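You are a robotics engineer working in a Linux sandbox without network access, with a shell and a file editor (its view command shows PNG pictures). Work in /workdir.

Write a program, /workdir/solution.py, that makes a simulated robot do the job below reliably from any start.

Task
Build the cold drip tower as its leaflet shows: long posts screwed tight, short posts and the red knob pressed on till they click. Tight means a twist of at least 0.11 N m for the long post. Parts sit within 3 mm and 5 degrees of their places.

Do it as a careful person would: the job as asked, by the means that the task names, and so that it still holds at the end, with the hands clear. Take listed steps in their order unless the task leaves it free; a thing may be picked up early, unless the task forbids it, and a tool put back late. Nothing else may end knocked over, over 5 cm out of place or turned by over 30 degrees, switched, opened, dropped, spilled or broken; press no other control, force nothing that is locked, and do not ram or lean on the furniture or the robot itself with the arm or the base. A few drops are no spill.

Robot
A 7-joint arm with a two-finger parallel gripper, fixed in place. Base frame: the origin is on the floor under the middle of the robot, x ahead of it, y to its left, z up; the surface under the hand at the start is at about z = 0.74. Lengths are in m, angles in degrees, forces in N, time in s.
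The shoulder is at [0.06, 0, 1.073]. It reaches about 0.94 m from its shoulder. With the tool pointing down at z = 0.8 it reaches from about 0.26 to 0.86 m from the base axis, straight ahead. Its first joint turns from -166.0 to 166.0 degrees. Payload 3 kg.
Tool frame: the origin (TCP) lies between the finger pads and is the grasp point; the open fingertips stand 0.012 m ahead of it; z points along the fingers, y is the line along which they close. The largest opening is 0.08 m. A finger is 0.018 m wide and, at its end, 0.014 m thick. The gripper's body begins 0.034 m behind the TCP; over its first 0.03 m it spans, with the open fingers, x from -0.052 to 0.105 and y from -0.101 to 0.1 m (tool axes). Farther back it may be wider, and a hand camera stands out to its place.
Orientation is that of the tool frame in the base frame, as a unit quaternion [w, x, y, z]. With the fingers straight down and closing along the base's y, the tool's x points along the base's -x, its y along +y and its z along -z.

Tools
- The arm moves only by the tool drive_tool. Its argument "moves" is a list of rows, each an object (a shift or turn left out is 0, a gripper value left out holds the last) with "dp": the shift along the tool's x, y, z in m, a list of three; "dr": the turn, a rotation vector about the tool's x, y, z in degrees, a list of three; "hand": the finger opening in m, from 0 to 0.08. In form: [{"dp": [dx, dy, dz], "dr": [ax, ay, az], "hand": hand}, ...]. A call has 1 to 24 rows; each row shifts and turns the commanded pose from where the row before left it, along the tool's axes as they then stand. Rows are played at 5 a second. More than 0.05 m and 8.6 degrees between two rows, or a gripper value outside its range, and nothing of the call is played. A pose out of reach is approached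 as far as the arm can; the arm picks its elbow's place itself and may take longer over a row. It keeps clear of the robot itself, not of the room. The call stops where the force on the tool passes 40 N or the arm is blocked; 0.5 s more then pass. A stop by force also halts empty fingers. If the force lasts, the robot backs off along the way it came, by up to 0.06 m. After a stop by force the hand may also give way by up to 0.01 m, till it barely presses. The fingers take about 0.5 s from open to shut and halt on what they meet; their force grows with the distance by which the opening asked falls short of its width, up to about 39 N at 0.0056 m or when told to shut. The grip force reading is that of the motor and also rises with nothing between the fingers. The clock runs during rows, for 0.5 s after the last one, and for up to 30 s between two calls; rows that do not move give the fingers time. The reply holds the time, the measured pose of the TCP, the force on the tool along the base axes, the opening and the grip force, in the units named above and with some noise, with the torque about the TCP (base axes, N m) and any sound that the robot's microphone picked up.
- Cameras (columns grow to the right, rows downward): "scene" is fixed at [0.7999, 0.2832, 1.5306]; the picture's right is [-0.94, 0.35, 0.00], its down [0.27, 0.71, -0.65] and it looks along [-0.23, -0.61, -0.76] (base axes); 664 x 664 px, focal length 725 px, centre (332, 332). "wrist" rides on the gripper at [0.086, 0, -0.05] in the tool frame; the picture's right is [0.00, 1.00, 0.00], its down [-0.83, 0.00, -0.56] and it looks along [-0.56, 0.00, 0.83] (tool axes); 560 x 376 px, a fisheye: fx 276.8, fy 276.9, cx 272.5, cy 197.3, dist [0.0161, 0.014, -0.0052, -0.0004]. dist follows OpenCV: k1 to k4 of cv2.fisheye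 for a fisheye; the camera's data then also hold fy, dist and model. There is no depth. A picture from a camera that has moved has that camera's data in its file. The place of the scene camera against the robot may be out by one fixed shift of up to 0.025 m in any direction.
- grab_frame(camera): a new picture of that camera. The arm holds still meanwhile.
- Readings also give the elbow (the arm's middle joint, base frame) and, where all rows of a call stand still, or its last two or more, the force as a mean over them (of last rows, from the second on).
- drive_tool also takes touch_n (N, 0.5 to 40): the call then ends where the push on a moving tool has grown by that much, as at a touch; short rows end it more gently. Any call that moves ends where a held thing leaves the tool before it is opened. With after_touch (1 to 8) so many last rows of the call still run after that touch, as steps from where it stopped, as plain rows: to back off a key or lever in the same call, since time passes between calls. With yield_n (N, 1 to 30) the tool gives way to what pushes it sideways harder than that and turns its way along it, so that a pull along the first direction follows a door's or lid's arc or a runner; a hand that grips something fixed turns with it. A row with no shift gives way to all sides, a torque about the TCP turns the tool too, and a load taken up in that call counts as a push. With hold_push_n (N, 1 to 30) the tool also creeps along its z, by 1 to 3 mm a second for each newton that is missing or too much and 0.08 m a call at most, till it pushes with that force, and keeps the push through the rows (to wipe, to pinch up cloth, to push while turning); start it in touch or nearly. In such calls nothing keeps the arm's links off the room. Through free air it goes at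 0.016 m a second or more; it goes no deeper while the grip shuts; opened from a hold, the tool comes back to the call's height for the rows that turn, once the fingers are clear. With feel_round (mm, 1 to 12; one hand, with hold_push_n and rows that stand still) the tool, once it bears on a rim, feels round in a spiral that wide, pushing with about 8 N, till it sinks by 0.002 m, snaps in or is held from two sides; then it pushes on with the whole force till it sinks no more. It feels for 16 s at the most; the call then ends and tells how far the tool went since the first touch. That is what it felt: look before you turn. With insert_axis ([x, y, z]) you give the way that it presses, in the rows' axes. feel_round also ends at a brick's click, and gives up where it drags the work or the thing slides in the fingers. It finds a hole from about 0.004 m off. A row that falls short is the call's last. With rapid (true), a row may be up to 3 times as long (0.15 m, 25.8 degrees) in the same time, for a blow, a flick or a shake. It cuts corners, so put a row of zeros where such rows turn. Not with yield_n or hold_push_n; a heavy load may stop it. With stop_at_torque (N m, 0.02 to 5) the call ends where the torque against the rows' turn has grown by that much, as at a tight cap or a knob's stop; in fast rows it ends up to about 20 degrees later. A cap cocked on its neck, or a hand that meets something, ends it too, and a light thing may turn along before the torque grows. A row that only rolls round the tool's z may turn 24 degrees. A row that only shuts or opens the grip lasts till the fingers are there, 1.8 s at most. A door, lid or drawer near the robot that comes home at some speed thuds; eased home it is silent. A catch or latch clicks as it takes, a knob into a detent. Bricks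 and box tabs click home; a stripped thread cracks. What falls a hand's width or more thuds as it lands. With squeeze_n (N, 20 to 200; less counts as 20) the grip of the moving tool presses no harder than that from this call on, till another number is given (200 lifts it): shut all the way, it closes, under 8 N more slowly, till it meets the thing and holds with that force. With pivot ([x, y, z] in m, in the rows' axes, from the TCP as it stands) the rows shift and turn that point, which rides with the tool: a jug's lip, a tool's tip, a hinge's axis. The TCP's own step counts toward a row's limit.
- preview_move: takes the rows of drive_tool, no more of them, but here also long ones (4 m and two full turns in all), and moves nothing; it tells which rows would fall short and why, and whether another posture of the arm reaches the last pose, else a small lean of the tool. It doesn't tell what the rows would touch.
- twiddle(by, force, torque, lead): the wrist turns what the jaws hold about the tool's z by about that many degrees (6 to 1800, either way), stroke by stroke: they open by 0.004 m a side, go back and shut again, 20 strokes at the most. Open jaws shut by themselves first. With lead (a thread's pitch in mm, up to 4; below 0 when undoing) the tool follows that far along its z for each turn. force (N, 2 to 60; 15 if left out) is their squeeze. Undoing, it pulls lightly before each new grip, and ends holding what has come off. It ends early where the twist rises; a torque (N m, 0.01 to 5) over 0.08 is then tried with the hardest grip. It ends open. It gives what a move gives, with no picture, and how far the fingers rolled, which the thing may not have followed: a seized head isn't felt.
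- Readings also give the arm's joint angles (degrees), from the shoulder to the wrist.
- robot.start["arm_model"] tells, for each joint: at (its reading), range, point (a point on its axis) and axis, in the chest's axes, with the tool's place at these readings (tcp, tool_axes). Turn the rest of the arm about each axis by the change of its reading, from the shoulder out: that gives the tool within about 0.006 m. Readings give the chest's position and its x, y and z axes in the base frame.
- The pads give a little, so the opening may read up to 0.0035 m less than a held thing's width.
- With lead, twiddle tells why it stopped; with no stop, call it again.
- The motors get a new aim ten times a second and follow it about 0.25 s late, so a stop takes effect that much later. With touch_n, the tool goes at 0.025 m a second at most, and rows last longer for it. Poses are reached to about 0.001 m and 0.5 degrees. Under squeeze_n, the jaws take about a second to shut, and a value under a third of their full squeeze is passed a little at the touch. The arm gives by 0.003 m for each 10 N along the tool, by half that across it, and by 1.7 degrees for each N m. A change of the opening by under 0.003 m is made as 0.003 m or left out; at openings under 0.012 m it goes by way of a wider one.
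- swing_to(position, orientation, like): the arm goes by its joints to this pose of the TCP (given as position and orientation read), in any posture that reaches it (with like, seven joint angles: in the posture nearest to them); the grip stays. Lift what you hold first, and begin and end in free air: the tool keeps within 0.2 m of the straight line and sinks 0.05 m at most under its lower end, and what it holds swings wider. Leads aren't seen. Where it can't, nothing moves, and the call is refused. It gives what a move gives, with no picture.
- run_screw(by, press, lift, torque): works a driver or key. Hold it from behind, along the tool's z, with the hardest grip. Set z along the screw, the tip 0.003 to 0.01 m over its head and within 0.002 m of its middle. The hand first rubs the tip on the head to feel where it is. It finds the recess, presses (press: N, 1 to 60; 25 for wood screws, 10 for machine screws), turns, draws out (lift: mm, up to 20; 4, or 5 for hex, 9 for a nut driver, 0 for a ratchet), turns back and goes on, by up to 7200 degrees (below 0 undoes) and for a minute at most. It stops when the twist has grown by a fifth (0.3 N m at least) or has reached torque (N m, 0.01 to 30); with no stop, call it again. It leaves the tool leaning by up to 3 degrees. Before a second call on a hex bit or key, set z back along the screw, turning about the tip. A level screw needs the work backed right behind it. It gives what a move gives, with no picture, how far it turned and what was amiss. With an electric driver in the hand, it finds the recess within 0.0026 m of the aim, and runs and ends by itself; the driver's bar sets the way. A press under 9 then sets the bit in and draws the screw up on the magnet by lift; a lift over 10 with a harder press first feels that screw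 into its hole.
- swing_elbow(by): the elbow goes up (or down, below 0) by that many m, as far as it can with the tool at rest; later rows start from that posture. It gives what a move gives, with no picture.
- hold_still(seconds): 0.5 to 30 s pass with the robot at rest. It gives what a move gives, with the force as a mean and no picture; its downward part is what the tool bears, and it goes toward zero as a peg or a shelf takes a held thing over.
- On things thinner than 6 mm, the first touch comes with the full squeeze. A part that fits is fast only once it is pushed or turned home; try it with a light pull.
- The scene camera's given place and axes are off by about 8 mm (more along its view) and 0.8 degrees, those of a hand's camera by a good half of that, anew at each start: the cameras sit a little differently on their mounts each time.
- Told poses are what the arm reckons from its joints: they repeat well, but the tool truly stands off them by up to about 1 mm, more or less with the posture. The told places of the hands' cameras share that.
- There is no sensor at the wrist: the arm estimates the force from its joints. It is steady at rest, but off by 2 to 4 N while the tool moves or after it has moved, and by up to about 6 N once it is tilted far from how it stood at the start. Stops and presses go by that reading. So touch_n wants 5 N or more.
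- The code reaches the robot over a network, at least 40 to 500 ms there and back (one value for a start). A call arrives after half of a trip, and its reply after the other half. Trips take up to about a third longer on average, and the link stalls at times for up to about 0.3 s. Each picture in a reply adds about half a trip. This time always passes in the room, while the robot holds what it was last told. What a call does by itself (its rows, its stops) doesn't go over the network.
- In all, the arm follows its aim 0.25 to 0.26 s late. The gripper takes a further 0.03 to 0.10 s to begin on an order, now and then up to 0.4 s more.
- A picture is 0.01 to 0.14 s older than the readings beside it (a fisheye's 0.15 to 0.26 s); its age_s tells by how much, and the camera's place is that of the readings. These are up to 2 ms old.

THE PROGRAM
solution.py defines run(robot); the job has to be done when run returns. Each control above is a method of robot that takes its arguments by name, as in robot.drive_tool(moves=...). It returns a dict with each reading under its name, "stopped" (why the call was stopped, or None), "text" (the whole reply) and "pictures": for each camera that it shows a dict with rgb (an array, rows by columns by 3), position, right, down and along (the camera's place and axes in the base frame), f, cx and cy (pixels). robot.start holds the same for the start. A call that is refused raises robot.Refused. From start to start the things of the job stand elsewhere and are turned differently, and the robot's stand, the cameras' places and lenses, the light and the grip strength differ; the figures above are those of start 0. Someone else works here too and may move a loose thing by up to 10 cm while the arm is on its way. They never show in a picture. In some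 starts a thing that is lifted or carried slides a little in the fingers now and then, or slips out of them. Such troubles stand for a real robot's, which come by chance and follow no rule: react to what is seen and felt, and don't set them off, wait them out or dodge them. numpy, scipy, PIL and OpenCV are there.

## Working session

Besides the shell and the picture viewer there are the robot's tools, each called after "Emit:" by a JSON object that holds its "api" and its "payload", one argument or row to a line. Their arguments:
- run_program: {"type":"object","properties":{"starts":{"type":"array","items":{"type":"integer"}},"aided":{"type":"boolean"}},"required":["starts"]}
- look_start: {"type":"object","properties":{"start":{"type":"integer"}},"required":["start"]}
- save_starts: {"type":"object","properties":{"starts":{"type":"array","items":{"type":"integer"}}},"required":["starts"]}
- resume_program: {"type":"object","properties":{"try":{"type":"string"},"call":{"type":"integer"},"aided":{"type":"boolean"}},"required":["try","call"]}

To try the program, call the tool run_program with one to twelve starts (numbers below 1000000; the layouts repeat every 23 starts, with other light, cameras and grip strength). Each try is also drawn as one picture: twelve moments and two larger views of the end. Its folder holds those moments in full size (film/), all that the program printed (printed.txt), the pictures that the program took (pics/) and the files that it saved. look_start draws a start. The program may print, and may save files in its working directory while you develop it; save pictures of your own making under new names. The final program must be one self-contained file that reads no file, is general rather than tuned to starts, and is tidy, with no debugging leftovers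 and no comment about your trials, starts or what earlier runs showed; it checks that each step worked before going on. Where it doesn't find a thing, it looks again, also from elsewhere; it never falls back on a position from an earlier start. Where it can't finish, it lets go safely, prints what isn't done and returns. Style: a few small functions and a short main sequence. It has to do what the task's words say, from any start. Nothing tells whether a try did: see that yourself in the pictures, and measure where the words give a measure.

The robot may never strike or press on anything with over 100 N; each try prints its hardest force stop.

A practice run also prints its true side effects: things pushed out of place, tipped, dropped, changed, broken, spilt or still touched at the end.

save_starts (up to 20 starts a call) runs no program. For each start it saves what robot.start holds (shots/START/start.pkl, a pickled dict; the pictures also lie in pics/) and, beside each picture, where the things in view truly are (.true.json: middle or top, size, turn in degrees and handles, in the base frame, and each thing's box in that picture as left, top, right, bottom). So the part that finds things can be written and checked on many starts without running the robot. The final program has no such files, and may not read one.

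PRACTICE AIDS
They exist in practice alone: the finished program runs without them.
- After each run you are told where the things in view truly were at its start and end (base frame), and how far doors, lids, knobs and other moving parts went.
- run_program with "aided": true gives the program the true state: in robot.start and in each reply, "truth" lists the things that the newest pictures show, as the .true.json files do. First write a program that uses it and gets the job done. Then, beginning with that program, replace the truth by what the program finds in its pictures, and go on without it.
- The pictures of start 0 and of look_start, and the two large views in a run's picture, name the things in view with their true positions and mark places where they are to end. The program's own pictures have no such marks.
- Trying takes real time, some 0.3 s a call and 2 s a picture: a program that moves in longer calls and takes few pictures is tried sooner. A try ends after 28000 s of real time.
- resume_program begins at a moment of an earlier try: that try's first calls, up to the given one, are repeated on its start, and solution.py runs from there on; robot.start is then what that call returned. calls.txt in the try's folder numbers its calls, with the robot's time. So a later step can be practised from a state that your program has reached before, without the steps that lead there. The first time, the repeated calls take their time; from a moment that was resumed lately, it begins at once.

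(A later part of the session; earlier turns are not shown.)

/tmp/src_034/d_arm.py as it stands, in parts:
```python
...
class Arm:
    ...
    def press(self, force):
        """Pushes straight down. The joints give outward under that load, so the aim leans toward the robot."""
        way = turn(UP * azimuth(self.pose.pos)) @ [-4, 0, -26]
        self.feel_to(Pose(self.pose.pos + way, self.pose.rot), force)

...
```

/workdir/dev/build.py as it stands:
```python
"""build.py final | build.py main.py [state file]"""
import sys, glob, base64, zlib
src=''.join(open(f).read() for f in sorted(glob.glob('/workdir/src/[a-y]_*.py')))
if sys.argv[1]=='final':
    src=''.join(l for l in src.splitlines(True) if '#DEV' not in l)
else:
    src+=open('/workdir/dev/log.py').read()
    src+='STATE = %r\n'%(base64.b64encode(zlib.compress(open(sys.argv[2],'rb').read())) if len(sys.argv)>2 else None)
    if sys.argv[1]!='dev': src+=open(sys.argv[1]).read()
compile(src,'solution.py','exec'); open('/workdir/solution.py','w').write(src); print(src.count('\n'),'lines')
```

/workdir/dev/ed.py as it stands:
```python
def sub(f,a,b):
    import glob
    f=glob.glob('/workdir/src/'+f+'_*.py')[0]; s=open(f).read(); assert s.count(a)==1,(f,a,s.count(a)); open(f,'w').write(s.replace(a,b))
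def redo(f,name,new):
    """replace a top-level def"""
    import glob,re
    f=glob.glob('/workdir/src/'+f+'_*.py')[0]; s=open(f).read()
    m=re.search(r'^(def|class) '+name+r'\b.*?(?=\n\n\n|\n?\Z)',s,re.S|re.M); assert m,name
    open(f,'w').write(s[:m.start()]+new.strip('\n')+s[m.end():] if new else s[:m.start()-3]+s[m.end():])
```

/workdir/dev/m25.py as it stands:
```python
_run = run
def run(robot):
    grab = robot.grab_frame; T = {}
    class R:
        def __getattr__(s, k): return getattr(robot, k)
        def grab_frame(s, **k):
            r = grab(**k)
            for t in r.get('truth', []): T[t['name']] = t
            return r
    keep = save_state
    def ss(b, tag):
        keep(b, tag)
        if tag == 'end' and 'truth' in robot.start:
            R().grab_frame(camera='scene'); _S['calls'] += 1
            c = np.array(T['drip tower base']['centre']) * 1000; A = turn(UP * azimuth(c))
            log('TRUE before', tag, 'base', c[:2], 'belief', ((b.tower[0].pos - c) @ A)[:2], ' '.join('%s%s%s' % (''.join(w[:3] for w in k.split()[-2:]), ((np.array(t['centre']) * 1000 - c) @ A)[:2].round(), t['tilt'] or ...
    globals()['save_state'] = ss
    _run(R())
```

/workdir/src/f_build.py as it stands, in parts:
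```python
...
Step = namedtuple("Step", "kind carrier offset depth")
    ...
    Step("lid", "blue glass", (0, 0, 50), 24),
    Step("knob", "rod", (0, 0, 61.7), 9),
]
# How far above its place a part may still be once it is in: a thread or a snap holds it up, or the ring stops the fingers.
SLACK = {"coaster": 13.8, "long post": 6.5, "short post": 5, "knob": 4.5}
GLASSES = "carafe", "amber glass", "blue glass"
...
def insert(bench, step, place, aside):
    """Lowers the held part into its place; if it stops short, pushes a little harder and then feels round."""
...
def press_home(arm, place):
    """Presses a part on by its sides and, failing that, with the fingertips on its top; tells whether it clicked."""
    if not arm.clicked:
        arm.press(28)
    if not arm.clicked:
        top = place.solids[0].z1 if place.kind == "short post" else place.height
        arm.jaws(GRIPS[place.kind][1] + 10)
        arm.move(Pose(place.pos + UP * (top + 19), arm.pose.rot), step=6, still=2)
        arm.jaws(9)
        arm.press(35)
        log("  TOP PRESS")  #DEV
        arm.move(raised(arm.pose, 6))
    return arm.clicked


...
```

```bash
cd /workdir && tail -75 runs/034_start417/log.txt | cut -c1-230; cat dev/log.py; cat dev/stack.py
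```

```text
  down [-0.2 -0.2  0.9]
    #354 t960 drive {'moves': 2} [673.3 189.4 982.8] F [0.6, -0.8, 2.1] w 69.8  
    view 101
  tower 0.62 [ 0.3 -0.1] -0.02
  placed 0.49 [-0.1  0.2  0. ] 0.2
== STATE call 357 rod real 835
take rod [-13.6 523.9 812.   45.   -0.   -0. ] 34.0
    #360 t973 drive {'moves': 2} [ 569.4 -124.   871.9] F [0.4, -0.2, 1.6] w 29.8  
    view 102
  seen 0.58 [-0.9 -0.2  0. ]
    #363 t977 drive {'moves': 8, 'touch_n': 7} [ 568.6 -124.   812.4] F [0.1, 0.1, 0.9] w 29.8  
    view 103
  at [ 0.4 -0.3  0.4] 0.54 [ 0.4  0.2 -0. ]
    #365 t979 drive {'moves': 2} [ 568.6 -124.   812.5] F [0.0, 0.0, 0.9] w 7.2  
    view 104
  shut 0.4 [ 0.5 -0.2 -0. ]
bring [  17.2  642.6 1005.8   43.4    0.2    0. ] 42.73
    view 105
  grip 0.63 0.62 0.66 [-0.1  0.1  1.5]
  tower 0.47 [-0.4  0.2] 0.47
  carrier 0.48 [ 0.4 -0.3]
    #372 t996 drive {'moves': 24, 'touch_n': 6} [ 673.2  190.4 1005.6] F [1.5, 0.2, 1.8] w 7.2  stopped in row 24: the force on the tool changed by as much as was asked; the commanded pose now lies on the row's line, as far along 
  down [-0.8  0.6  1.3]
    #373 t998 drive {'moves': 2} [ 673.2  190.4 1005.6] F [1.5, 0.2, 1.4] w 19.2  
    view 106
  tower 0.51 [0.1 0.1] -0.05
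  placed 0.8 [-0.8  0.6  0. ] 0.18
== STATE call 376 lid real 875
take lid [-10.8 702.8 759.5  45.   -0.    0. ] 99.0
    #379 t1012 drive {'moves': 2} [ 750.9 -131.3  819.2] F [0.2, -1.1, -0.4] w 79.7  
    view 107
  seen 0.73 [ 0.2  0.3 -0. ]
    #382 t1017 drive {'moves': 8, 'touch_n': 7} [ 750.2 -130.2  759.5] F [1.2, -0.3, 0.8] w 79.7  
    view 108
  at [-0.4  0.5 -0. ] 0.5 [-0.4 -0.  -0. ]
    #384 t1019 drive {'moves': 2} [ 750.2 -130.3  759.6] F [1.2, -0.3, 0.8] w 56.2  
    view 109
  shut 0.54 [-0.4  0.5 -0. ]
bring [  17.2  641.6 1004.5   46.5    0.1   -0.2] 29.37
    view 110
  grip 0.49 0.5 0.48 [-0.   0.2  0.1]
  tower 0.53 [ 0.1 -0.3] -0.39
  carrier 0.44 [0.1 1.1]
  rod top 0.49 0.49 [-0.6  0.9  0. ]
    #391 t1037 drive {'moves': 21, 'touch_n': 6} [ 672.5  190.7 1004.4] F [0.9, -1.1, 0.8] w 56.2  stopped in row 21: the force on the tool changed by as much as was asked; the commanded pose now lies on the row's line, as far alo
  down [-0.7  0.7  0. ]
    #392 t1038 drive {'moves': 2} [ 672.5  190.7 1004.4] F [1.1, -0.9, 0.5] w 70.1  
    view 111
  tower 0.51 [-0. -0.] 0.28
  placed 0.65 [-1.1 -0.1  0.1] 0.07
== STATE call 395 knob real 918
take knob [ 21.3 397.  755.   45.    0.    0. ] 85.0
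    #398 t1052 drive {'moves': 2} [429.  144.4 814.6] F [0.7, -0.1, 1.6] w 43.2  
    view 112
  seen 0.64 [ 0.5  0.7 -0. ]
    #401 t1056 drive {'moves': 7, 'touch_n': 7} [430.2 145.6 755.4] F [0.3, -0.7, 1.1] w 43.2  
    view 113
  at [-0.   0.4  0.4] 0.72 [-0.5  0.2  0. ]
    #403 t1058 drive {'moves': 2} [430.3 145.4 755.4] F [0.4, 0.0, 0.4] w 21.1  
    view 114
  shut 0.69 [-0.2  0.5  0. ]
bring [  17.1  642.4 1016.4   48.2   -0.    -0.1] 5.35
    view 115
  grip 0.64 0.64 0.65 [0.1 0.  0.4]
  tower 0.53 [-0.1  0.4] -0.25
  carrier 0.43 [-0.3  0.3]
  rod top 0.24 0.24 [-0.6  1.   0. ]
    #409 t1072 drive {'moves': 13, 'touch_n': 6} [ 673.7  190.2 1018.9] F [0.7, -0.4, 2.2] w 21.1  stopped in row 11: the force on the tool changed by as much as was asked; the commanded pose now lies on the row's line, as far alo
  down [0.5 0.2 2.9]
    #410 t1075 drive {'moves': 14, 'touch_n': 28} [ 673.2  190.  1016.4] F [0.3, 0.0, 4.0] w 20.9 SNAP stopped in row 12: the force on the tool changed by as much as was asked; the commanded pose now lies on the row's line, as far
    #411 t1076 drive {'moves': 2} [ 673.3  190.3 1015.6] F [0.9, 0.6, 0.5] w 32.9  
    view 116
  tower 0.52 [ 0.9 -0.5] -0.13
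  placed 0.62 [2.2 0.6 0.1] 0.09
== STATE call 414 end real 972

import pickle as _pk, time as _tm
np.set_printoptions(suppress=True, linewidth=200, precision=1)
_S = dict(n=0, calls=0, bench=None, t0=_tm.time())
def log(*a):
    with open('log.txt', 'a') as f: print(*[round(float(x), 2) if isinstance(x, (float, np.floating)) else x for x in a], file=f)
def log_call(arm, control, args):
    _S['calls'] += 1; r = arm.reply; args = {k: v for k, v in args.items() if k != 'squeeze_n'}
    with open('full.txt', 'a') as f: print('#', _S['calls'], control, {k: (len(v) if k == 'moves' else v) for k, v in args.items()}, '\n', r['text'], file=f)
    if r['stopped'] or control != 'drive_tool' or len(args) > 1 or 'hand' in args['moves'][0] or 'heard' in r:
        log('    #%d t%.0f' % (_S['calls'], r['time_s']), control[:5], {k: (len(v) if k == 'moves' else v) for k, v in args.items()}, arm.pose.pos, 'F', r['wrist_force'], 'w', arm.width, r.get('heard', '').upper(), (r['stopped'] or '')[:150])
def _th(ts): return [(t.kind, t.pos.copy(), t.rot.copy()) for t in ts]
def log_view(v):
    _S['calls'] += 1; b = _S['bench']
    d = dict(rgb=cv2.imencode('.png', v.rgb)[1], focal=v.focal, centre=v.centre, lens=v.lens, eye=v.eye, axes=v.axes, tool=(v.hand.pos, v.hand.rot), width=b.arm.width,
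             loose=_th(t for t in b.loose if t is not b.held), tower=_th(b.tower), held=_th([b.carried()] if b.held else []))
    _pk.dump(d, open('v%03d.pk' % _S['n'], 'wb')); log('    view', _S['n']); _S['n'] += 1
def _pp(c): return (np.packbits(c.gaps == 0), c.gaps.shape, c.corner, c.top)
def _up(d):
    bits, shape, corner, top = d; c = Patches.__new__(Patches)
    c.gaps = cv2.distanceTransform(1 - np.unpackbits(bits)[:shape[0] * shape[1]].reshape(shape), cv2.DIST_L2, 5) * 2.5; c.corner, c.top = corner, top
    return c
def save_state(b, tag):
    if b.cover is None: return
    d = dict(loose=_th(b.loose), tower=_th(b.tower), fixed=[(t.kind, t.pos, t.rot, [tuple(s) for s in t.solids]) for t in b.fixed[:-1]], middle=b.middle, errors=b.arm.camera_errors,
             cover=_pp(b.cover), tape=_pp(b.tape), clutter=_pp(b.fixed[-1]), calls=_S['calls'])
    _pk.dump(d, open('s%03d.st' % _S['calls'], 'wb')); log('== STATE call', _S['calls'], tag, 'real %.0f' % (_tm.time() - _S['t0']))
def load_state(b, blob):
    import base64, zlib
    d = _pk.loads(zlib.decompress(base64.b64decode(blob))) if isinstance(blob, bytes) else blob
    b.loose, b.tower = [Thing(*t) for t in d['loose']], [Thing(*t) for t in d['tower']]
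    b.fixed = [Thing(k, p, r, [Solid(*s) for s in ss]) for k, p, r, ss in d['fixed']] + [_up(d['clutter'])]
    b.middle, b.arm.camera_errors, b.cover = d['middle'], d['errors'], _up(d['cover'])
    _S['calls'] = d['calls']; b.tape = _up(d.get('tape', d['cover']))
from common import *
import re
np.set_printoptions(precision=1,sign=' ',floatmode='fixed')
F=(3,3,.01,.01,.01,1); rows=[]
for f in sorted(sum([glob.glob('/workdir/runs/%s*/log.txt'%r) for r in sys.argv[1:]],[])):
    s=open(f).read(); d=f[:-8]; V={}
    for m in re.finditer(r'STATE call \d+ (.*?) real(.*?)(?=== STATE)',s,re.S):
        k=re.findall(r'view (\d+)\n  tower.*\n  placed',m[2])
        if k: V[m[1]]=int(k[-1])
    if 'knob' not in V or 'large shelf' not in V: continue
    def fit(step,*kinds):
        v=load_view(d,V[step]); out=[]
        for k in kinds:
            t=first_of(k,v.tower); out.append(refine(t,[v],[o for o in v.tower if o is not t],F,(6,5,4,3,2,2)).thing.pos)
        return ((out[1]-out[0])@turn(UP*azimuth(out[0])))[:2]
    r=[fit('large shelf','base','large shelf'),fit('small shelf','large shelf','small shelf'),fit('blue glass','small shelf','blue glass'),fit('rod','large shelf','blue glass'),fit('lid','large shelf','small shelf'),fit('lid','large shelf','lid'),fit('knob','large shelf','small shelf'),fit('knob','large shelf','lid'),fit('knob','large shelf','knob')]
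    rows.append(r); print(d[-3:],*r)
print('    ls-base    ss-ls      blue-ss   |rod: blue-ls |lid: ss-ls  lid-ls |knob: ss-ls   lid-ls   knob-ls'); print('avg',*np.mean(rows,0)); print('std',*np.std(rows,0))
```

View /workdir/start0/pics/000_scene.png

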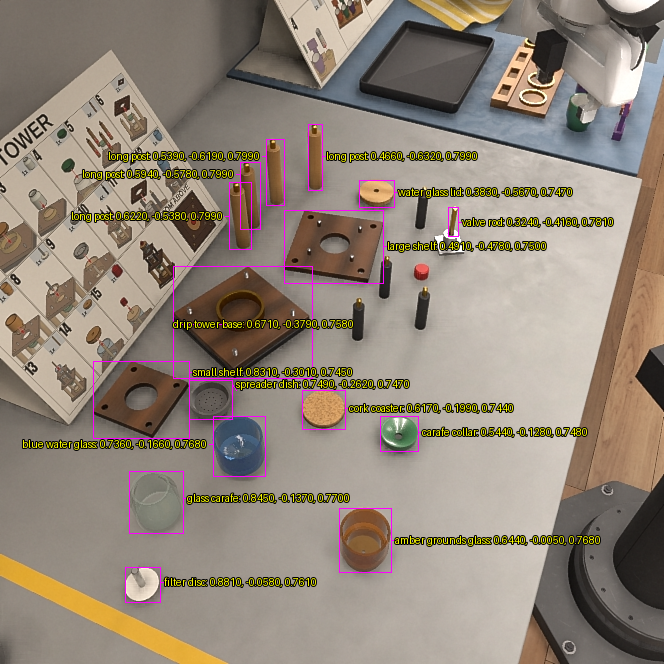

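```bash
cd /workdir && ls runs/034_start417 | grep -v '^v[0-9]' | head -40; ls shots | head -3; ls shots/0/pics; python -c "
import json
d=json.load(open('shots/0/pics/000_scene.true.json'))
print(type(d)); 
for t in (d if isinstance(d,list) else d.get('things',d)): print(t)
" | cut -c1-260
```

```text
calls.txt
film
film.png
full.txt
log.txt
pics
printed.txt
s027.st
s045.st
s062.st
s079.st
s099.st
s119.st
s137.st
s172.st
s189.st
s207.st
s226.st
s244.st
s263.st
s282.st
s301.st
s319.st
s339.st
s357.st
s376.st
s395.st
s414.st
solution.py
0
1
10
000_scene.json
000_scene.png
000_scene.true.json
000_wrist.json
000_wrist.png
000_wrist.true.json
<class 'dict'>
{'name': 'drip tower base', 'centre': [0.671, -0.379, 0.758], 'size': [0.14, 0.14, 0.036], 'yaw': -158.0, 'tilt': 0, 'foot_top_z': [0.74, 0.776], 'box': [173, 266, 312, 378]}
{'name': 'cork coaster', 'centre': [0.617, -0.199, 0.744], 'size': [0.055, 0.055, 0.008], 'yaw': 122.0, 'tilt': 0, 'foot_top_z': [0.74, 0.748], 'box': [302, 390, 345, 429]}
{'name': 'glass carafe', 'centre': [0.845, -0.137, 0.77], 'size': [0.054, 0.054, 0.06], 'yaw': 42.0, 'tilt': 0, 'foot_top_z': [0.74, 0.8], 'box': [129, 471, 183, 533]}
{'name': 'carafe collar', 'centre': [0.544, -0.128, 0.748], 'size': [0.046, 0.046, 0.015], 'yaw': 129.0, 'tilt': 0, 'foot_top_z': [0.74, 0.755], 'box': [380, 416, 418, 451]}
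{'name': 'large shelf', 'centre': [0.491, -0.478, 0.75], 'size': [0.13, 0.13, 0.021], 'yaw': -124.0, 'tilt': 0, 'foot_top_z': [0.74, 0.761], 'box': [284, 210, 383, 283]}
{'name': 'amber grounds glass', 'centre': [0.644, -0.005, 0.768], 'size': [0.055, 0.054, 0.056], 'yaw': -137.0, 'tilt': 0, 'foot_top_z': [0.74, 0.796], 'box': [339, 508, 391, 572]}
{'name': 'filter disc', 'centre': [0.881, -0.058, 0.761], 'size': [0.036, 0.036, 0.043], 'yaw': -140.0, 'tilt': 0, 'foot_top_z': [0.74, 0.783], 'box': [125, 567, 160, 602]}
{'name': 'spreader dish', 'centre': [0.749, -0.262, 0.747], 'size': [0.054, 0.053, 0.015], 'yaw': -50.0, 'tilt': 0, 'foot_top_z': [0.74, 0.755], 'box': [189, 380, 232, 419]}
{'name': 'small shelf', 'centre': [0.831, -0.301, 0.745], 'size': [0.088, 0.088, 0.01], 'yaw': -135.0, 'tilt': 0, 'foot_top_z': [0.74, 0.75], 'box': [93, 361, 189, 438]}
{'name': 'blue water glass', 'centre': [0.736, -0.166, 0.768], 'size': [0.059, 0.058, 0.056], 'yaw': -129.0, 'tilt': 0, 'foot_top_z': [0.74, 0.796], 'box': [213, 416, 265, 476]}
{'name': 'valve rod', 'centre': [0.324, -0.416, 0.781], 'size': [0.008, 0.008, 0.071], 'yaw': -105.0, 'tilt': 0, 'foot_top_z': [0.746, 0.817], 'box': [448, 207, 458, 236]}
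{'name': 'water glass lid', 'centre': [0.383, -0.567, 0.747], 'size': [0.058, 0.058, 0.014], 'yaw': 8.0, 'tilt': 0, 'foot_top_z': [0.74, 0.754], 'box': [359, 180, 394, 207]}
{'name': 'long post', 'centre': [0.622, -0.538, 0.799], 'size': [0.022, 0.022, 0.119], 'yaw': 71.0, 'tilt': 0, 'foot_top_z': [0.74, 0.859], 'box': [229, 182, 251, 249]}
{'name': 'long post', 'centre': [0.594, -0.578, 0.799], 'size': [0.022, 0.022, 0.119], 'yaw': 49.0, 'tilt': 0, 'foot_top_z': [0.74, 0.859], 'box': [240, 162, 260, 229]}
{'name': 'long post', 'centre': [0.539, -0.619, 0.799], 'size': [0.022, 0.022, 0.119], 'yaw': 23.0, 'tilt': 0, 'foot_top_z': [0.74, 0.859], 'box': [266, 139, 284, 205]}
{'name': 'long post', 'centre': [0.466, -0.632, 0.799], 'size': [0.022, 0.022, 0.119], 'yaw': 49.0, 'tilt': 0, 'foot_top_z': [0.74, 0.859], 'box': [308, 124, 322, 190]}
```

```bash
cd /workdir && cp -r src /tmp/src_042 && grep -h -B1 "SNAP" runs/03[234]*/log.txt | grep -v "^--" | cut -c1-110 | head -40; grep -n "SNAP" runs/034_start417/log.txt | cut -c1-60; awk '/^# 410 /,/^# 412 /' runs/034_start417/full.txt | cut -c1-400
```

```text
  down [0.2 0.3 0.3]
    #305 t810 drive {'moves': 14, 'touch_n': 28} [756.5 262.6 934.6] F [2.1, 1.7, 7.1] w 16.0 SNAP stopped in 
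  down [-0.5 -0.1  1.8]
    #342 t861 drive {'moves': 14, 'touch_n': 28} [696.  235.3 935.8] F [-0.5, 0.1, 6.1] w 15.7 SNAP stopped in
  down [ 0.1 -0.3  1.4]
    #361 t891 drive {'moves': 14, 'touch_n': 28} [725.  174.  935.3] F [-0.6, 1.5, 8.0] w 15.7 SNAP stopped in
  down [0.3 0.3 2.1]
    #383 t926 drive {'moves': 14, 'touch_n': 28} [786.  202.8 935.1] F [1.7, 0.4, 6.8] w 16.0 SNAP stopped in 
  down [1.1 0.9 2.5]
    #477 t1094 drive {'moves': 14, 'touch_n': 28} [ 740.9  219.5 1016.8] F [0.4, 0.4, 6.8] w 20.9 SNAP stopped
  down [-0.3  0.2  1.6]
    #250 t724 drive {'moves': 14, 'touch_n': 28} [763.3 115.1 935.2] F [-1.1, 0.2, 5.4] w 15.8 SNAP stopped in
  down [-0.6 -0.   1.9]
    #269 t756 drive {'moves': 14, 'touch_n': 28} [697.3 114.4 934.9] F [0.3, -0.2, 3.0] w 15.5 SNAP stopped in
  down [0.2 0.5 1. ]
    #287 t785 drive {'moves': 14, 'touch_n': 28} [697.5  47.1 934. ] F [0.2, -0.5, 2.1] w 15.5 SNAP stopped in
  down [ 1.1 -0.5  1.3]
    #306 t816 drive {'moves': 14, 'touch_n': 28} [764.5  49.2 936.2] F [0.9, -1.1, 2.9] w 15.2 SNAP stopped in
  down [1.2 0.9 2.4]
    #420 t1011 drive {'moves': 14, 'touch_n': 28} [ 730.8   83.2 1016.7] F [0.5, -0.7, 4.9] w 20.6 SNAP stoppe
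  down [ 0.6 -0.2  2.1]
    #348 t906 drive {'moves': 14, 'touch_n': 28} [644.3 238.1 935.1] F [-1.5, 1.1, 0.9] w 15.9 SNAP stopped in
  down [-0.3  0.2  1.7]
    #370 t947 drive {'moves': 14, 'touch_n': 28} [578.3 240.2 935.3] F [-0.2, 0.4, 1.1] w 15.9 SNAP stopped in
  down [ 0.2 -0.1  1.2]
    #389 t981 drive {'moves': 14, 'touch_n': 28} [576.9 174.2 934.4] F [-1.2, 1.2, 1.1] w 15.9 SNAP stopped in
  down [-0.   0.2  1.3]
    #424 t1045 drive {'moves': 14, 'touch_n': 28} [643.1 171.5 935. ] F [-1.3, 0.1, 2.3] w 15.5 SNAP stopped i
  down [-0.1  0.8  2.8]
    #537 t1254 drive {'moves': 14, 'touch_n': 28} [ 610.5  207.2 1018.1] F [0.0, 0.1, 2.0] w 20.7 SNAP stopped
  down [-0.2  0.   1.5]
    #256 t765 drive {'moves': 14, 'touch_n': 28} [653.6 253.5 934.5] F [-0.3, 1.9, 1.1] w 15.9 SNAP stopped in
  down [-0.1  0.2  0.9]
    #276 t802 drive {'moves': 14, 'touch_n': 28} [587.6 245.3 934.2] F [-1.3, -1.1, -1.8] w 16.0 SNAP stopped 
  down [-0.7  0.3  0.9]
    #295 t835 drive {'moves': 14, 'touch_n': 28} [596.3 179.9 935.1] F [-0.4, 0.5, 1.1] w 15.9 SNAP stopped in
  down [-0.1 -0.1  1.1]
    #316 t873 drive {'moves': 14, 'touch_n': 28} [661.1 187.7 935.3] F [-1.3, -0.5, 4.6] w 16.0 SNAP stopped i
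  down [0.4 0.8 2.4]
    #429 t1089 drive {'moves': 14, 'touch_n': 28} [ 624.6  217.9 1016.6] F [1.4, 0.4, 1.8] w 20.8 SNAP stopped
298:    #259 t782 drive {'moves': 14, 'touch_n': 28} [698.  
320:    #278 t817 drive {'moves': 14, 'touch_n': 28} [633.5 
342:    #297 t853 drive {'moves': 14, 'touch_n': 28} [648.9 
364:    #315 t888 drive {'moves': 14, 'touch_n': 28} [713.9 
476:    #410 t1075 drive {'moves': 14, 'touch_n': 28} [ 673.
# 410 drive_tool {'moves': 14, 'touch_n': 28} 
 time_s: 1075.1
position: [0.6732, 0.19, 1.0164]
orientation: [0.005, -0.538, 0.843, -0.003]
wrist_force: [0.3, 0.0, 4.0]
moment: [0.03, -0.13, 0.0]
grip_width: 0.0209
finger_force: 30.5
joint angles: [-0.2, 19.6, 19.5, 101.8, -7.7, 59.3, -42.9]
elbow: [0.2391, 0.0269, 1.3452]
joints allow a turn about the tool's z of: [170.0, -190.0]
chest position: [-0.0002, -0.0001, 1.0729]
chest axes: [[1.0, 0.0, 0.0001], [0.0, 1.0, 0.0], [-0.0001, 0.0, 1.0]]
heard: snap
stopped in row 12: the force on the tool changed by as much as was asked; the commanded pose now lies on the row's line, as far along as the tool got
# 411 drive_tool {'moves': 2} 
 time_s: 1076.5
position: [0.6733, 0.1903, 1.0156]
orientation: [-0.001, -0.538, 0.843, 0.001]
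wrist_force: [0.9, 0.6, 0.5]
mean force: [0.72, 0.48, 1.27]
moment: [-0.04, -0.11, -0.05]
grip_width: 0.0329
finger_force: 0.2
joint angles: [-0.2, 20.1, 19.5, 101.1, -7.6, 60.2, -43.0]
elbow: [0.242, 0.027, 1.3429]
joints allow a turn about the tool's z of: [170.0, -190.0]
chest position: [-0.0001, -0.0001, 1.0729]
chest axes: [[1.0, 0.0, 0.0], [0.0, 1.0, 0.0], [0.0, 0.0, 1.0]]
# 412 drive_tool {'moves': 3} 
```

```bash
cd /workdir && python - <<'E'
import sys; sys.path.insert(0,'dev')
from ed import *
sub('f','''    Step("knob", "rod", (0, 0, 61.7), 9),''','''    Step("knob", "rod", (0, 0, 62.6), 8),''')
sub('f','"knob": 4.5}','"knob": 3.6}')
sub('f','''    """Presses a part on by its sides and, failing that, with the fingertips on its top; tells whether it clicked."""
    if not arm.clicked:
        arm.press(28)
''','''    """Presses a part on by its sides and, failing that, with the fingertips on its top; tells whether it clicked."""
    for force in (12, 19, 28) if place.kind == "knob" else (28,):
        if not arm.clicked:
            arm.press(force)
''')
E
python dev/build.py dev/m25.py runs/034_start417/s395.st
```

```text
1889 lines
```

Emit:
{"api": "resume_program", "payload": {
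  "try": "034_start417",
  "call": 395,
  "aided": true
}}

```text
start 417: the program ran to its end; ended at 1096 s after 24 calls; force stops 0; side effects: none; picture: runs/042_start417/film.png
truly, at the start (base frame, m): drip tower base middle [0.674, 0.191, 0.758], turned 14.0 degrees; cork coaster middle [0.622, 0.364, 0.744], turned -102.0 degrees; glass carafe middle [0.503, 0.151, 0.77], turned -118.0 degrees; carafe collar middle [0.417, 0.349, 0.748], turned 90.0 degrees; large shelf middle [0.652, -0.01, 0.75], turned 7.0 degrees; amber grounds glass middle [0.627, 0.498, 0.768], turned 21.0 degrees; filter disc middle [0.58, 0.583, 0.761], turned 136.0 degrees; spreader dish middle [0.523, 0.29, 0.747], turned -166.0 degrees; small shelf middle [0.734, 0.368, 0.745], turned -95.0 degrees; blue water glass middle [0.535, 0.382, 0.768], turned 24.0 degrees; valve rod middle [0.569, -0.123, 0.781], turned -100.0 degrees; water glass lid middle [0.751, -0.131, 0.747], turned -96.0 degrees; long post middle [0.799, 0.056, 0.799], turned 77.0 degrees; long post middle [0.799, 0.014, 0.799], turned 109.0 degrees; long post middle [0.864, 0.039, 0.799], turned 126.0 degrees; long post middle [0.782, -0.052, 0.799], turned 70.0 degrees
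truly, at the end (base frame, m): drip tower base middle [0.674, 0.191, 0.758], turned 14.0 degrees; cork coaster middle [0.674, 0.19, 0.766], turned -163.0 degrees; glass carafe middle [0.674, 0.19, 0.8], turned -75.0 degrees; large shelf middle [0.674, 0.19, 0.878], turned 104.0 degrees; amber grounds glass middle [0.673, 0.191, 0.885], turned -9.0 degrees; spreader dish middle [0.673, 0.191, 0.915], turned 149.0 degrees; small shelf middle [0.674, 0.19, 0.946], turned 14.0 degrees; blue water glass middle [0.674, 0.191, 0.963], turned 24.0 degrees; water glass lid middle [0.674, 0.192, 0.992], turned -50.0 degrees; long post middle [0.637, 0.129, 0.822], turned 112.0 degrees; long post middle [0.612, 0.228, 0.822], turned 98.0 degrees; long post middle [0.736, 0.154, 0.822], turned 140.0 degrees; long post middle [0.711, 0.253, 0.822], turned 104.0 degrees; short post middle [0.634, 0.214, 0.916], turned -180.0 degrees; short post middle [0.65, 0.15, 0.916], turned 136.0 degrees; short post middle [0.714, 0.166, 0.916], turned 12.0 degrees
The tower is built.
```

```bash
cd /workdir && tail -14 runs/042_start417/log.txt | cut -c1-260
```

```text
  down [-0.1  0.   7.6]
    #410 t1073 drive {'moves': 8, 'touch_n': 8} [ 672.9  189.3 1025. ] F [0.7, -0.7, 2.2] w 21.1  stopped in row 4: the force on the tool changed by as much as was asked; the commanded pose now lies on the row's line, as far along as the tool got
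  down [0.  0.2 7.6]
  FELT
    #411 t1082 drive {'moves': 5, 'hold_push_n': 8, 'feel_round': 3, 'insert_axis': [0.0006026731859487048, 0.0027650886039706354, 0.9999959955270037]} [ 674.5  192.3 1018.4] F [0.3, -0.1, 2.1] w 21.1  stopped in row 5: it sank and bears again, or is held from
  down [1.6 3.2 1. ]
    #412 t1083 drive {'moves': 14, 'touch_n': 12} [ 674.9  192.3 1018.4] F [0.1, -0.7, 3.0] w 21.1  stopped in row 6: the force on the tool changed by as much as was asked; the commanded pose now lies on the row's line, as far along as the tool got
    #413 t1086 drive {'moves': 14, 'touch_n': 19} [ 674.6  192.6 1016.8] F [0.6, -1.0, 2.8] w 20.9 SNAP stopped in row 9: the force on the tool changed by as much as was asked; the commanded pose now lies on the row's line, as far along as the tool got
    #414 t1087 drive {'moves': 2} [ 674.6  192.7 1016.7] F [0.6, -0.9, 0.4] w 32.9  
    view 4
  tower 0.48 [0.5 0.1] 0.17
  placed 0.55 [0.6 1.6 0. ] 0.07
== STATE call 417 end real 865
TRUE before end base [674. 191.] belief [-0.8 -0.9] corcoa[-0. -1.] glacar[-0. -1.] carcol[-0. -1.] larshe[-0. -1.] grogla[-1.  0.] fildis[-1.  0.] sprdis[-1.  0.] smashe[-0. -1.] watgla[0. 0.] valrod[0. 0.] glalid[0. 1.]
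```

```bash
cd /workdir && head -18 runs/042_start417/log.txt | cut -c1-150; for r in runs/03[1234]*; do echo -n "${r##*_} "; awk '/STATE call [0-9]+ knob/,0' $r/log.txt | grep -E "rod top|down|FELT|placed" | tr '\n' ' '; echo; done; diff /tmp/src_034/f_build.py src/f_build.py | grep -n -A8 "def rod_top\|rod top"
```

```text
== STATE call 395 knob real 765
take knob [ 21.3 397.  755.   45.    0.    0. ] 85.0
    #398 t1052 drive {'moves': 2} [429.5 144.3 815.5] F [0.4, -0.1, 1.3] w 43.2  
    view 0
  seen 0.66 [ 0.5  1.  -0. ]
    #401 t1056 drive {'moves': 8, 'touch_n': 7} [430.5 145.3 754.9] F [-0.1, -0.6, 1.2] w 43.2  
    view 1
  at [ 0.3 -0.1 -0.1] 0.75 [-0.7 -0.   0. ]
    #403 t1058 drive {'moves': 2} [430.5 145.3 754.9] F [0.0, -0.6, 1.3] w 21.1  
    view 2
  shut 0.71 [-0.7 -0.2  0. ]
bring [  17.1  641.6 1016.8   48.7   -0.    -0.1] 5.75
    view 3
  grip 0.69 0.69 0.65 [-0.2  0.1 -0.6]
  tower 0.55 [-0.1  0.2] -0.3
  carrier 0.43 [-0.4  0.2]
  rod top 0.36 [-0.2  0.2  0. ]
    #409 t1072 drive {'moves': 13, 'touch_n': 6} [ 672.8  189.1 1025. ] F [0.7, -0.9, 2.2] w 21.1  stopped in row 9: the force on the tool changed by 
start248   down [-0.2 -0.6 -0. ]   rod top 0.46 0.46 [0.1 0.1 0. ]   down [0.9 0.2 2.4]   placed 0.61 [0.4 0.5 0.1] 0.05 
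start300   rod top 0.41 0.4 [0.3 1.  0. ]   down [-0.3  1.2  1.9]   placed 0.7 [0.5 1.6 0.1] 0.08 
start301 
start302   rod top 0.28 0.28 [-0.3 -0.2  0. ]   down [1.  0.1 2.5]   placed 0.67 [0.7 0.6 0.1] 0.08 
start303   rod top 0.29 0.29 [-0.2  0.1  0. ]   down [-0.5  0.6  2.4]   placed 0.66 [-0.5  0.6  0.1] 0.13 
start304   rod top 0.22 0.3 [-0.4 -0.3  0. ]   down [0.3 0.1 2. ]   placed 0.65 [0.2 1.  0.1] 0.06 
start301   rod top 0.4 0.26 [-0.1  0.9  0. ]   down [1.1 0.9 2.5]   placed 0.63 [0.3 1.5 0.1] 0.04 
start400   rod top 0.42 0.42 [-0.3  1.3  0. ]   down [1.2 0.9 2.4]   placed 0.6 [-0.5  1.4  0. ] 0.07 
start401   rod top 0.38 0.38 [0.3 0.6 0. ]   down [-0.1  0.8  2.8]   placed 0.66 [0.2 1.7 0.1] 0.03 
start402   rod top 0.39 0.31 [0.1 1.  0. ]   down [0.4 0.8 2.4]   placed 0.67 [0.3 1.1 0.2] 0.04 
start403   rod top 0.38 0.25 [-0.4  1.3  0. ]   down [0.3 0.7 2.7]   placed 0.69 [2.1 0.4 0.1] 0.14 
start404   rod top 0.37 0.28 [ 1.3 -0.4  0. ]   down [1.2 0.3 2.4]   placed 0.58 [0.6 0.5 0. ] 0.02 
start405   down [0.6 0.7 0.2]   rod top 0.37 0.31 [0.5 1.1 0. ]   down [1.1 1.1 2.2]   placed 0.67 [0.8 1.3 0.1] 0.1 
start406   rod top 0.44 0.3 [-1.2 -0.1  0. ]   down [-0.7 -0.5  3. ]   placed 0.73 [-0.5  0.3  0. ] 0.02 
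start407   down [ 0.4 -0.3 -0.1]   rod top 0.44 0.44 [0.7 1.  0. ]   down [0.5 1.2 2. ]   placed 0.68 [0.2 1.  0.1] 0.04 
start408   rod top 0.29 0.28 [ 0.1 -0.6  0. ]   down [0.5 0.3 1.7]   placed 0.68 [0.9 1.1 0.1] 0.02 
start409   down [-0.1  0.3  0.5]   rod top 0.44 0.26 [1.1 0.2 0. ]   down [ 0.8 -0.1  2.5]   placed 0.62 [1.  0.8 0.2] 0.05 
start410   rod top 0.32 0.29 [ 0.2 -0.9  0. ]   down [ 0.9 -0.3  2.1]   placed 0.65 [1.4 0.8 0.1] 0.11 
start411   rod top 0.38 0.31 [0.1 1.5 0. ]   down [0.1 1.2 2.5]   placed 0.69 [0.6 1.7 0.1] 0.12 
start412   rod top 0.39 0.36 [-0.4  0.5  0. ]   down [1.2 0.6 2.4]   placed 0.65 [ 0.4  1.2 -0. ] 0.08 
start413 
start414   rod top 0.3 0.3 [-0.9 -0.4  0. ]   down [ 1.  -0.1  2.4]   placed 0.69 [1.3 0.3 0. ] 0.06 
start415   rod top 0.42 0.31 [1.  1.3 0. ]   down [0.9 0.8 2.5]   placed 0.67 [0.8 1.3 0.1] 0.09 
start417   rod top 0.24 0.24 [-0.6  1.   0. ]   down [0.5 0.2 2.9]   placed 0.62 [2.2 0.6 0.1] 0.09 
32:> def rod_top(bench, view):
33->     """Where the top of the rod is; it has some play."""
34-88,91c103,105
35-<     near, wide = (refine(slide([top], [view], others, lattice(reach, 0.4, *LEVEL)), [view], others) for reach in (1.3, 10))
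36-<     fit = wide if wide.score > near.score + 0.2 else near
37:<     log("  rod top", near.score, wide.score, fit.thing.pos - top.pos)  #DEV
38-<     return (fit.thing.pos - top.pos) * (fit.score > 1.5 * SURE)
39----
40->     fit = refine(slide([top], [view], others, lattice(1.3, 0.4, *LEVEL)), [view], others)
41:>     log("  rod top", fit.score, fit.thing.pos - top.pos)  #DEV
42->     return fit.thing.pos if fit.score > 1.5 * SURE else top.pos
43-100c114,115
44-<     if bench.grip.lean < (177 if step.kind in FASTEN else 168) or not by_its_body(bench.held, bench.arm):
45----
46->     allowed = 3 + SLANT[step.kind] if step.kind in FASTEN else 12
47->     if bench.grip.lean < 180 - allowed or not by_its_body(bench.held, bench.arm):
48-109c124,125
49-<     return place.moved_with(before, carrier), rod_aside(bench, view) if on_rod else np.zeros(3)
```

```bash
cd /workdir/dev && python stack.py 031 032 033 034 041 2>&1 | tail -30; for r in 032 033 034; do grep -c . ../runs/$r*/printed.txt | head -1; done; cat common.py
```

```text
248 [-0.0  0.7] [ 0.8  0.6] [-0.0  0.2] [ 0.2  0.7] [ 0.4  0.4] [-0.2 -0.9] [-0.0  0.2] [-0.6 -1.2] [ 0.2  1.0]
300 [-0.0  0.3] [-0.4 -0.0] [ 0.1  0.8] [-0.6  0.9] [-0.6 -0.3] [-0.7  0.7] [-0.6 -0.2] [-1.5  0.8] [ 0.1  2.3]
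302 [-1.3  0.0] [ 0.2  0.4] [ 0.0  1.2] [ 1.5  3.8] [ 0.7  0.6] [ 1.4  0.7] [ 0.3 -0.1] [ 0.2 -0.5] [ 1.5  1.0]
303 [ 0.9  0.4] [ 0.4 -0.5] [ 0.4 -0.3] [ 2.1  0.5] [ 0.2  3.3] [ 1.0  2.9] [ 2.5 -1.2] [ 1.3 -1.8] [ 3.0 -0.5]
304 [-0.4 -0.1] [ 0.6 -0.1] [ 1.1 -0.5] [ 2.2 -0.5] [ 0.6 -0.3] [ 1.3 -0.6] [ 0.5 -0.6] [ 0.7 -1.6] [ 2.4 -0.3]
301 [ 0.1  0.5] [ 0.4  0.3] [ 0.7  0.4] [ 1.3  0.9] [ 0.4  0.7] [ 0.5  0.7] [ 0.2  0.1] [ 0.1  0.5] [ 1.8  2.1]
400 [-0.3 -0.7] [ 0.3 -0.5] [ 0.6  0.7] [ 1.4  0.9] [ 2.0  2.4] [ 1.7  3.5] [-0.6  1.6] [-1.8  2.9] [-0.7  3.7]
401 [ 0.8  0.4] [ 0.2  0.6] [ 0.1  0.5] [ 1.0  1.2] [ 0.2  0.5] [ 0.0  0.0] [ 0.2  0.5] [-0.2  1.0] [ 1.2  2.6]
402 [-0.2  0.1] [ 0.1  0.5] [ 0.5  0.6] [ 1.6  1.1] [ 1.4  2.0] [ 2.6  2.6] [ 1.4  2.6] [ 1.6  3.2] [ 2.6  4.3]
403 [-0.3 -0.4] [-0.5  0.1] [ 0.1  0.9] [-0.0  1.0] [-0.4  0.0] [-0.7  1.2] [ 0.5 -0.7] [ 2.0 -2.0] [ 2.8 -0.2]
404 [ 0.9  0.3] [-0.4  0.3] [ 0.3  0.5] [-0.0 -0.8] [-0.6 -0.5] [-0.6 -1.3] [-1.0 -1.4] [-2.1 -2.4] [ 0.1 -0.6]
405 [-0.0  0.7] [ 0.1  0.2] [ 0.2  0.6] [ 1.1  1.5] [ 0.6  0.7] [ 2.1  1.2] [ 0.7  0.6] [ 0.4  0.6] [ 2.0  2.4]
406 [-0.2  0.6] [ 0.1 -0.2] [ 0.9  0.3] [-1.1 -1.5] [ 0.1  0.5] [-1.6 -0.3] [ 0.1  0.7] [-0.1  0.2] [ 0.3  1.4]
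407 [-0.2  0.2] [-0.1 -0.2] [-0.1  0.6] [ 1.2  0.2] [ 0.6 -0.6] [ 1.8 -0.5] [ 0.6 -0.5] [ 0.3 -0.4] [ 1.4  1.0]
408 [-0.0 -0.4] [ 0.6 -0.5] [ 0.3  0.5] [ 1.2 -0.6] [ 0.3 -1.1] [ 0.5 -0.6] [ 0.3 -1.3] [ 0.4 -1.4] [ 2.0 -0.3]
409 [-0.1  0.4] [-0.1  0.0] [ 0.3  0.1] [ 0.1 -0.1] [-0.2 -0.1] [-0.1 -0.7] [-0.6 -0.1] [-0.1 -1.0] [ 0.7  0.9]
410 [ 0.5  0.1] [-0.2 -0.4] [ 0.4 -0.2] [ 1.0 -0.8] [ 0.2 -0.6] [ 1.2 -1.4] [ 2.8  2.1] [ 3.2  1.1] [ 4.9  2.5]
411 [-0.1  0.1] [ 0.1  0.2] [ 0.9  0.2] [ 1.7 -0.2] [ 0.4 -0.2] [ 1.7  0.6] [ 0.4 -0.2] [ 0.8  0.3] [ 2.8  1.3]
412 [-0.2  0.6] [-0.3  0.7] [ 0.8  0.6] [-0.9 -2.3] [-0.4  0.1] [ 0.4  0.6] [-0.4  0.0] [-0.8 -0.3] [ 0.3  1.9]
414 [-0.2  0.0] [ 0.3 -0.1] [-0.0  0.4] [ 0.9 -0.0] [ 0.1 -0.6] [ 0.2 -1.6] [ 0.7 -1.0] [ 0.0 -1.4] [ 1.6  0.2]
415 [-0.1 -0.1] [ 0.5 -0.4] [ 0.1  0.5] [ 1.0  1.0] [ 0.7 -0.3] [ 1.1  1.1] [ 0.6 -0.4] [ 0.1  0.6] [ 1.9  1.3]
417 [-0.3 -0.5] [-0.2 -0.3] [-0.1  0.2] [ 2.1  3.4] [ 0.8  2.9] [ 0.3  4.1] [ 0.6 -0.4] [ 1.8 -2.0] [ 3.0 -0.2]
    ls-base    ss-ls      blue-ss   |rod: blue-ls |lid: ss-ls  lid-ls |knob: ss-ls   lid-ls   knob-ls
avg [-0.0  0.1] [ 0.1  0.0] [ 0.3  0.4] [ 0.9  0.5] [ 0.3  0.4] [ 0.6  0.6] [ 0.4  0.0] [ 0.3 -0.2] [ 1.6  1.3]
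std [ 0.5  0.4] [ 0.4  0.4] [ 0.3  0.4] [ 0.9  1.4] [ 0.6  1.2] [ 1.0  1.5] [ 0.9  1.0] [ 1.2  1.5] [ 1.3  1.3]
../runs/032_start301/printed.txt:1
../runs/033_start405/printed.txt:3
../runs/034_start411/printed.txt:1
import sys, glob, pickle, os, time
import numpy as np, cv2
sys.path.insert(0,'/workdir/dev')
np.set_printoptions(suppress=True, linewidth=170, precision=2)
for f in sorted(glob.glob('/workdir/src/[a-y]_*.py')): exec(compile(open(f).read(), f, 'exec'))
NAMES={'drip tower base':'base','cork coaster':'coaster','glass carafe':'carafe','carafe collar':'collar','amber grounds glass':'amber glass','filter disc':'filter','spreader dish':'spreader','blue water glass':'blue glass','valve rod':'rod','water glass lid':'lid','valve knob':'knob'}
def truth_things(T):
    out=[]
    for t in T:
        k=NAMES.get(t['name'],t['name'])
        if k in SHAPES: out.append(Thing(k,np.r_[t['centre'][:2],t['foot_top_z'][0]]*1000,turn(UP*t['yaw'])))
    return out
def raw_views(d):
    vs=[]
    for f in sorted(glob.glob(d+'/0*.pkl')):
        r=pickle.load(open(f,'rb'))
        if 'wrist' not in r['pictures']: continue
        l=r['last']; w,x,y,z=l['orientation']
        v=View(r['pictures']['wrist'],np.array(l['position'])*1000,Rotation.from_quat([x,y,z,w]).as_matrix(),l['grip_width']*1000)
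        v.truth=truth_things(r.get('truth',[])); n=f.split('/')[-1][4:-4].replace('_',' '); v.name=NAMES.get(n,n); vs.append(v)
    return vs
def old_views(d):
    vs=raw_views(d)
    if not os.path.exists(d+'/cal.npy'):
        import crop; crop.load(d)
    mount=(np.mean([(v.hand.pos-v.eye)@v.axes for v in vs],0),Rotation.from_matrix([v.axes.T@v.hand.rot for v in vs]).mean().as_matrix())
    for v in vs: v.correct(np.load(d+'/cal.npy'))
    return vs
def overlay(v,things,others=(),size=330,focus=None,label='',gain=1.0):
    if focus is None: x0,y0,w,h=0,0,560,376; s=size/560
    else:
        uv=v.project(focus.world(np.vstack(focus.curves(v.eye,3)))); c=(uv.max(0)+uv.min(0))/2; w=h=min(560,max(40,(uv.max(0)-uv.min(0)).max()*1.25)); x0,y0=c-w/2; s=size/w
    im=cv2.warpAffine(v.rgb[:,:,::-1].copy(),np.array([[s,0,-x0*s],[0,s,-y0*s]],float),(size,int(round(h*s))),flags=cv2.INTER_CUBIC)
    im=np.clip(im*gain,0,255).astype('u1')
    for t in things:
        own,n=v.outline(t,[o for o in others if o is not t]) if t.kind!='hand' else (np.vstack(t.curves(v.eye,2)),0)
        for p in (v.project(t.world(own))-[x0,y0])*s: cv2.circle(im,(int(p[0]*16),int(p[1]*16)),10,(0,255,0) if t.kind!='collar' else (255,0,255),-1,cv2.LINE_AA,4)
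    cv2.putText(im,label,(3,12),0,.42,(0,0,255),1)
    return im
def sheet(tiles,cols,path='/tmp/a.jpg'):
    h=max(t.shape[0] for t in tiles); tiles=[cv2.copyMakeBorder(t,0,h-t.shape[0],0,0,0) for t in tiles]
    while len(tiles)%cols: tiles.append(tiles[0]*0)
    cv2.imwrite(path,np.vstack([np.hstack(tiles[i:i+cols]) for i in range(0,len(tiles),cols)]))
def dims(kind,obs):
    """obs: list of (thing, view, others). Regress radius/height corrections per curve."""
    t=obs[0][0]; labels=[f'ring r{r.r} z{r.z}' for r in t.rings]; cen=[(r.x,r.y,True) for r in t.rings]
    for s in t.solids:
        if s.round: labels+=[f'circ r{s.hx} z{s.z0}',f'circ r{s.hx} z{s.z1}',f'side r{s.hx}',f'side r{s.hx}']; cen+=[(s.x,s.y,True)]*4
        else: labels+=[f'sq {s.hx} z{s.z0}']*4+[f'sq {s.hx} z{s.z1}']*4; cen+=[(s.x,s.y,False)]*8
    cen=np.array(cen,float); rows={}
    for t,v,others in obs:
        own,n=v.outline(t,others,1.5)
        if not len(own): continue
        ids=v.ids; uv=v.project(t.world(own)); off,cl=v.edge_offsets(uv,n,3)
        rad=own[:,:2]-cen[ids,:2]; sq=np.sign(rad)*(abs(rad)>=abs(rad).max(1)[:,None]); rad=np.where(cen[ids,2:]>0,rad/length(rad)[:,None],sq)
        J=[((v.project(t.world(own+d*.1))-uv)*n).sum(1)*10 for d in (np.c_[rad,rad[:,0]*0],UP,np.c_[np.sign(cen[ids,:2]),rad[:,0]*0])]
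        for i,r in zip(ids,np.c_[J[0],J[1],J[2],off,cl]): rows.setdefault(labels[i],[]).append(r)
    for l,r in rows.items():
        r=np.array(r); x=np.zeros(3)
        if len(r)<12: continue
        for it in range(15):
            w=r[:,4]/(1+((r[:,3]-r[:,:3]@x)/max(.4,2-it*.3))**2); x=np.linalg.solve(r[:,:3].T*w@r[:,:3]+np.eye(3)*.5,r[:,:3].T@(w*r[:,3]))
        print(f'   {kind:12s} {l:18s} n={len(r):5d} dr={x[0]:5.2f} dz={x[1]:5.2f} dpos={x[2]:5.2f} support={np.mean(r[:,4]*np.exp(-(r[:,3]-r[:,:3]@x)**2)):.2f}')
def all_truth(vs):
    T=[]
    for v in vs[::-1]:
        for t in v.truth:
            if not any(length(t.pos-u.pos)<3 or (t.kind==u.kind and 'post' not in t.kind) for u in T): T.append(t)
    return T
def surveyed(d):
    vs=[v for v in raw_views(d) if v.name=='survey']; pairs=match_features(vs); e=error_from_features(vs,pairs)
    for v in vs: v.correct(e); del v.open_area
    return vs,pairs
def load_view(d,n):
    r=pickle.load(open(f'{d}/v{n:03d}.pk','rb'))
    pic=dict(rgb=cv2.imdecode(r['rgb'],1),f=r['focal'][0],fy=r['focal'][1],cx=r['centre'][0],cy=r['centre'][1],dist=r['lens'][:-1][::-1],position=r['eye']/1000,right=r['axes'][:,0],down=r['axes'][:,1],along=r['axes'][:,2])
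    v=View(pic,*r['tool'],r['width'])
    for k in ('loose','tower','held'): setattr(v,k,[Thing(*t) for t in r[k]])
    if not v.tower:
        for e in pickle.load(open(sorted(glob.glob(d+'/s*.st'))[0],'rb'))['errors']: v.correct(e)
    return v
def rundir(a): return sorted(glob.glob(f'/workdir/runs/*{a}'))[-1]
def fake_bench(st):
    ns={}; exec(open('/workdir/dev/log.py').read(),globals()); globals()['log']=print
    np.set_printoptions(suppress=True, linewidth=170, precision=2)
    b=Bench.__new__(Bench); b.arm=type('A',(),{'bumps':[]})(); b.held=b.grip=None; load_state(b,pickle.load(open(st,'rb'))); return b
def releaf(b,d):
    vs=[load_view(d,i) for i in range(9)]; pairs=match_features(vs); points,miss,sound=intersect(vs,pairs,np.zeros(6))
    P=points[sound & (abs(miss) < 0.6) & (points[:, 2] > TABLE + 15)]; b.fixed[:3]=find_leaflet(P, vs); return P
```

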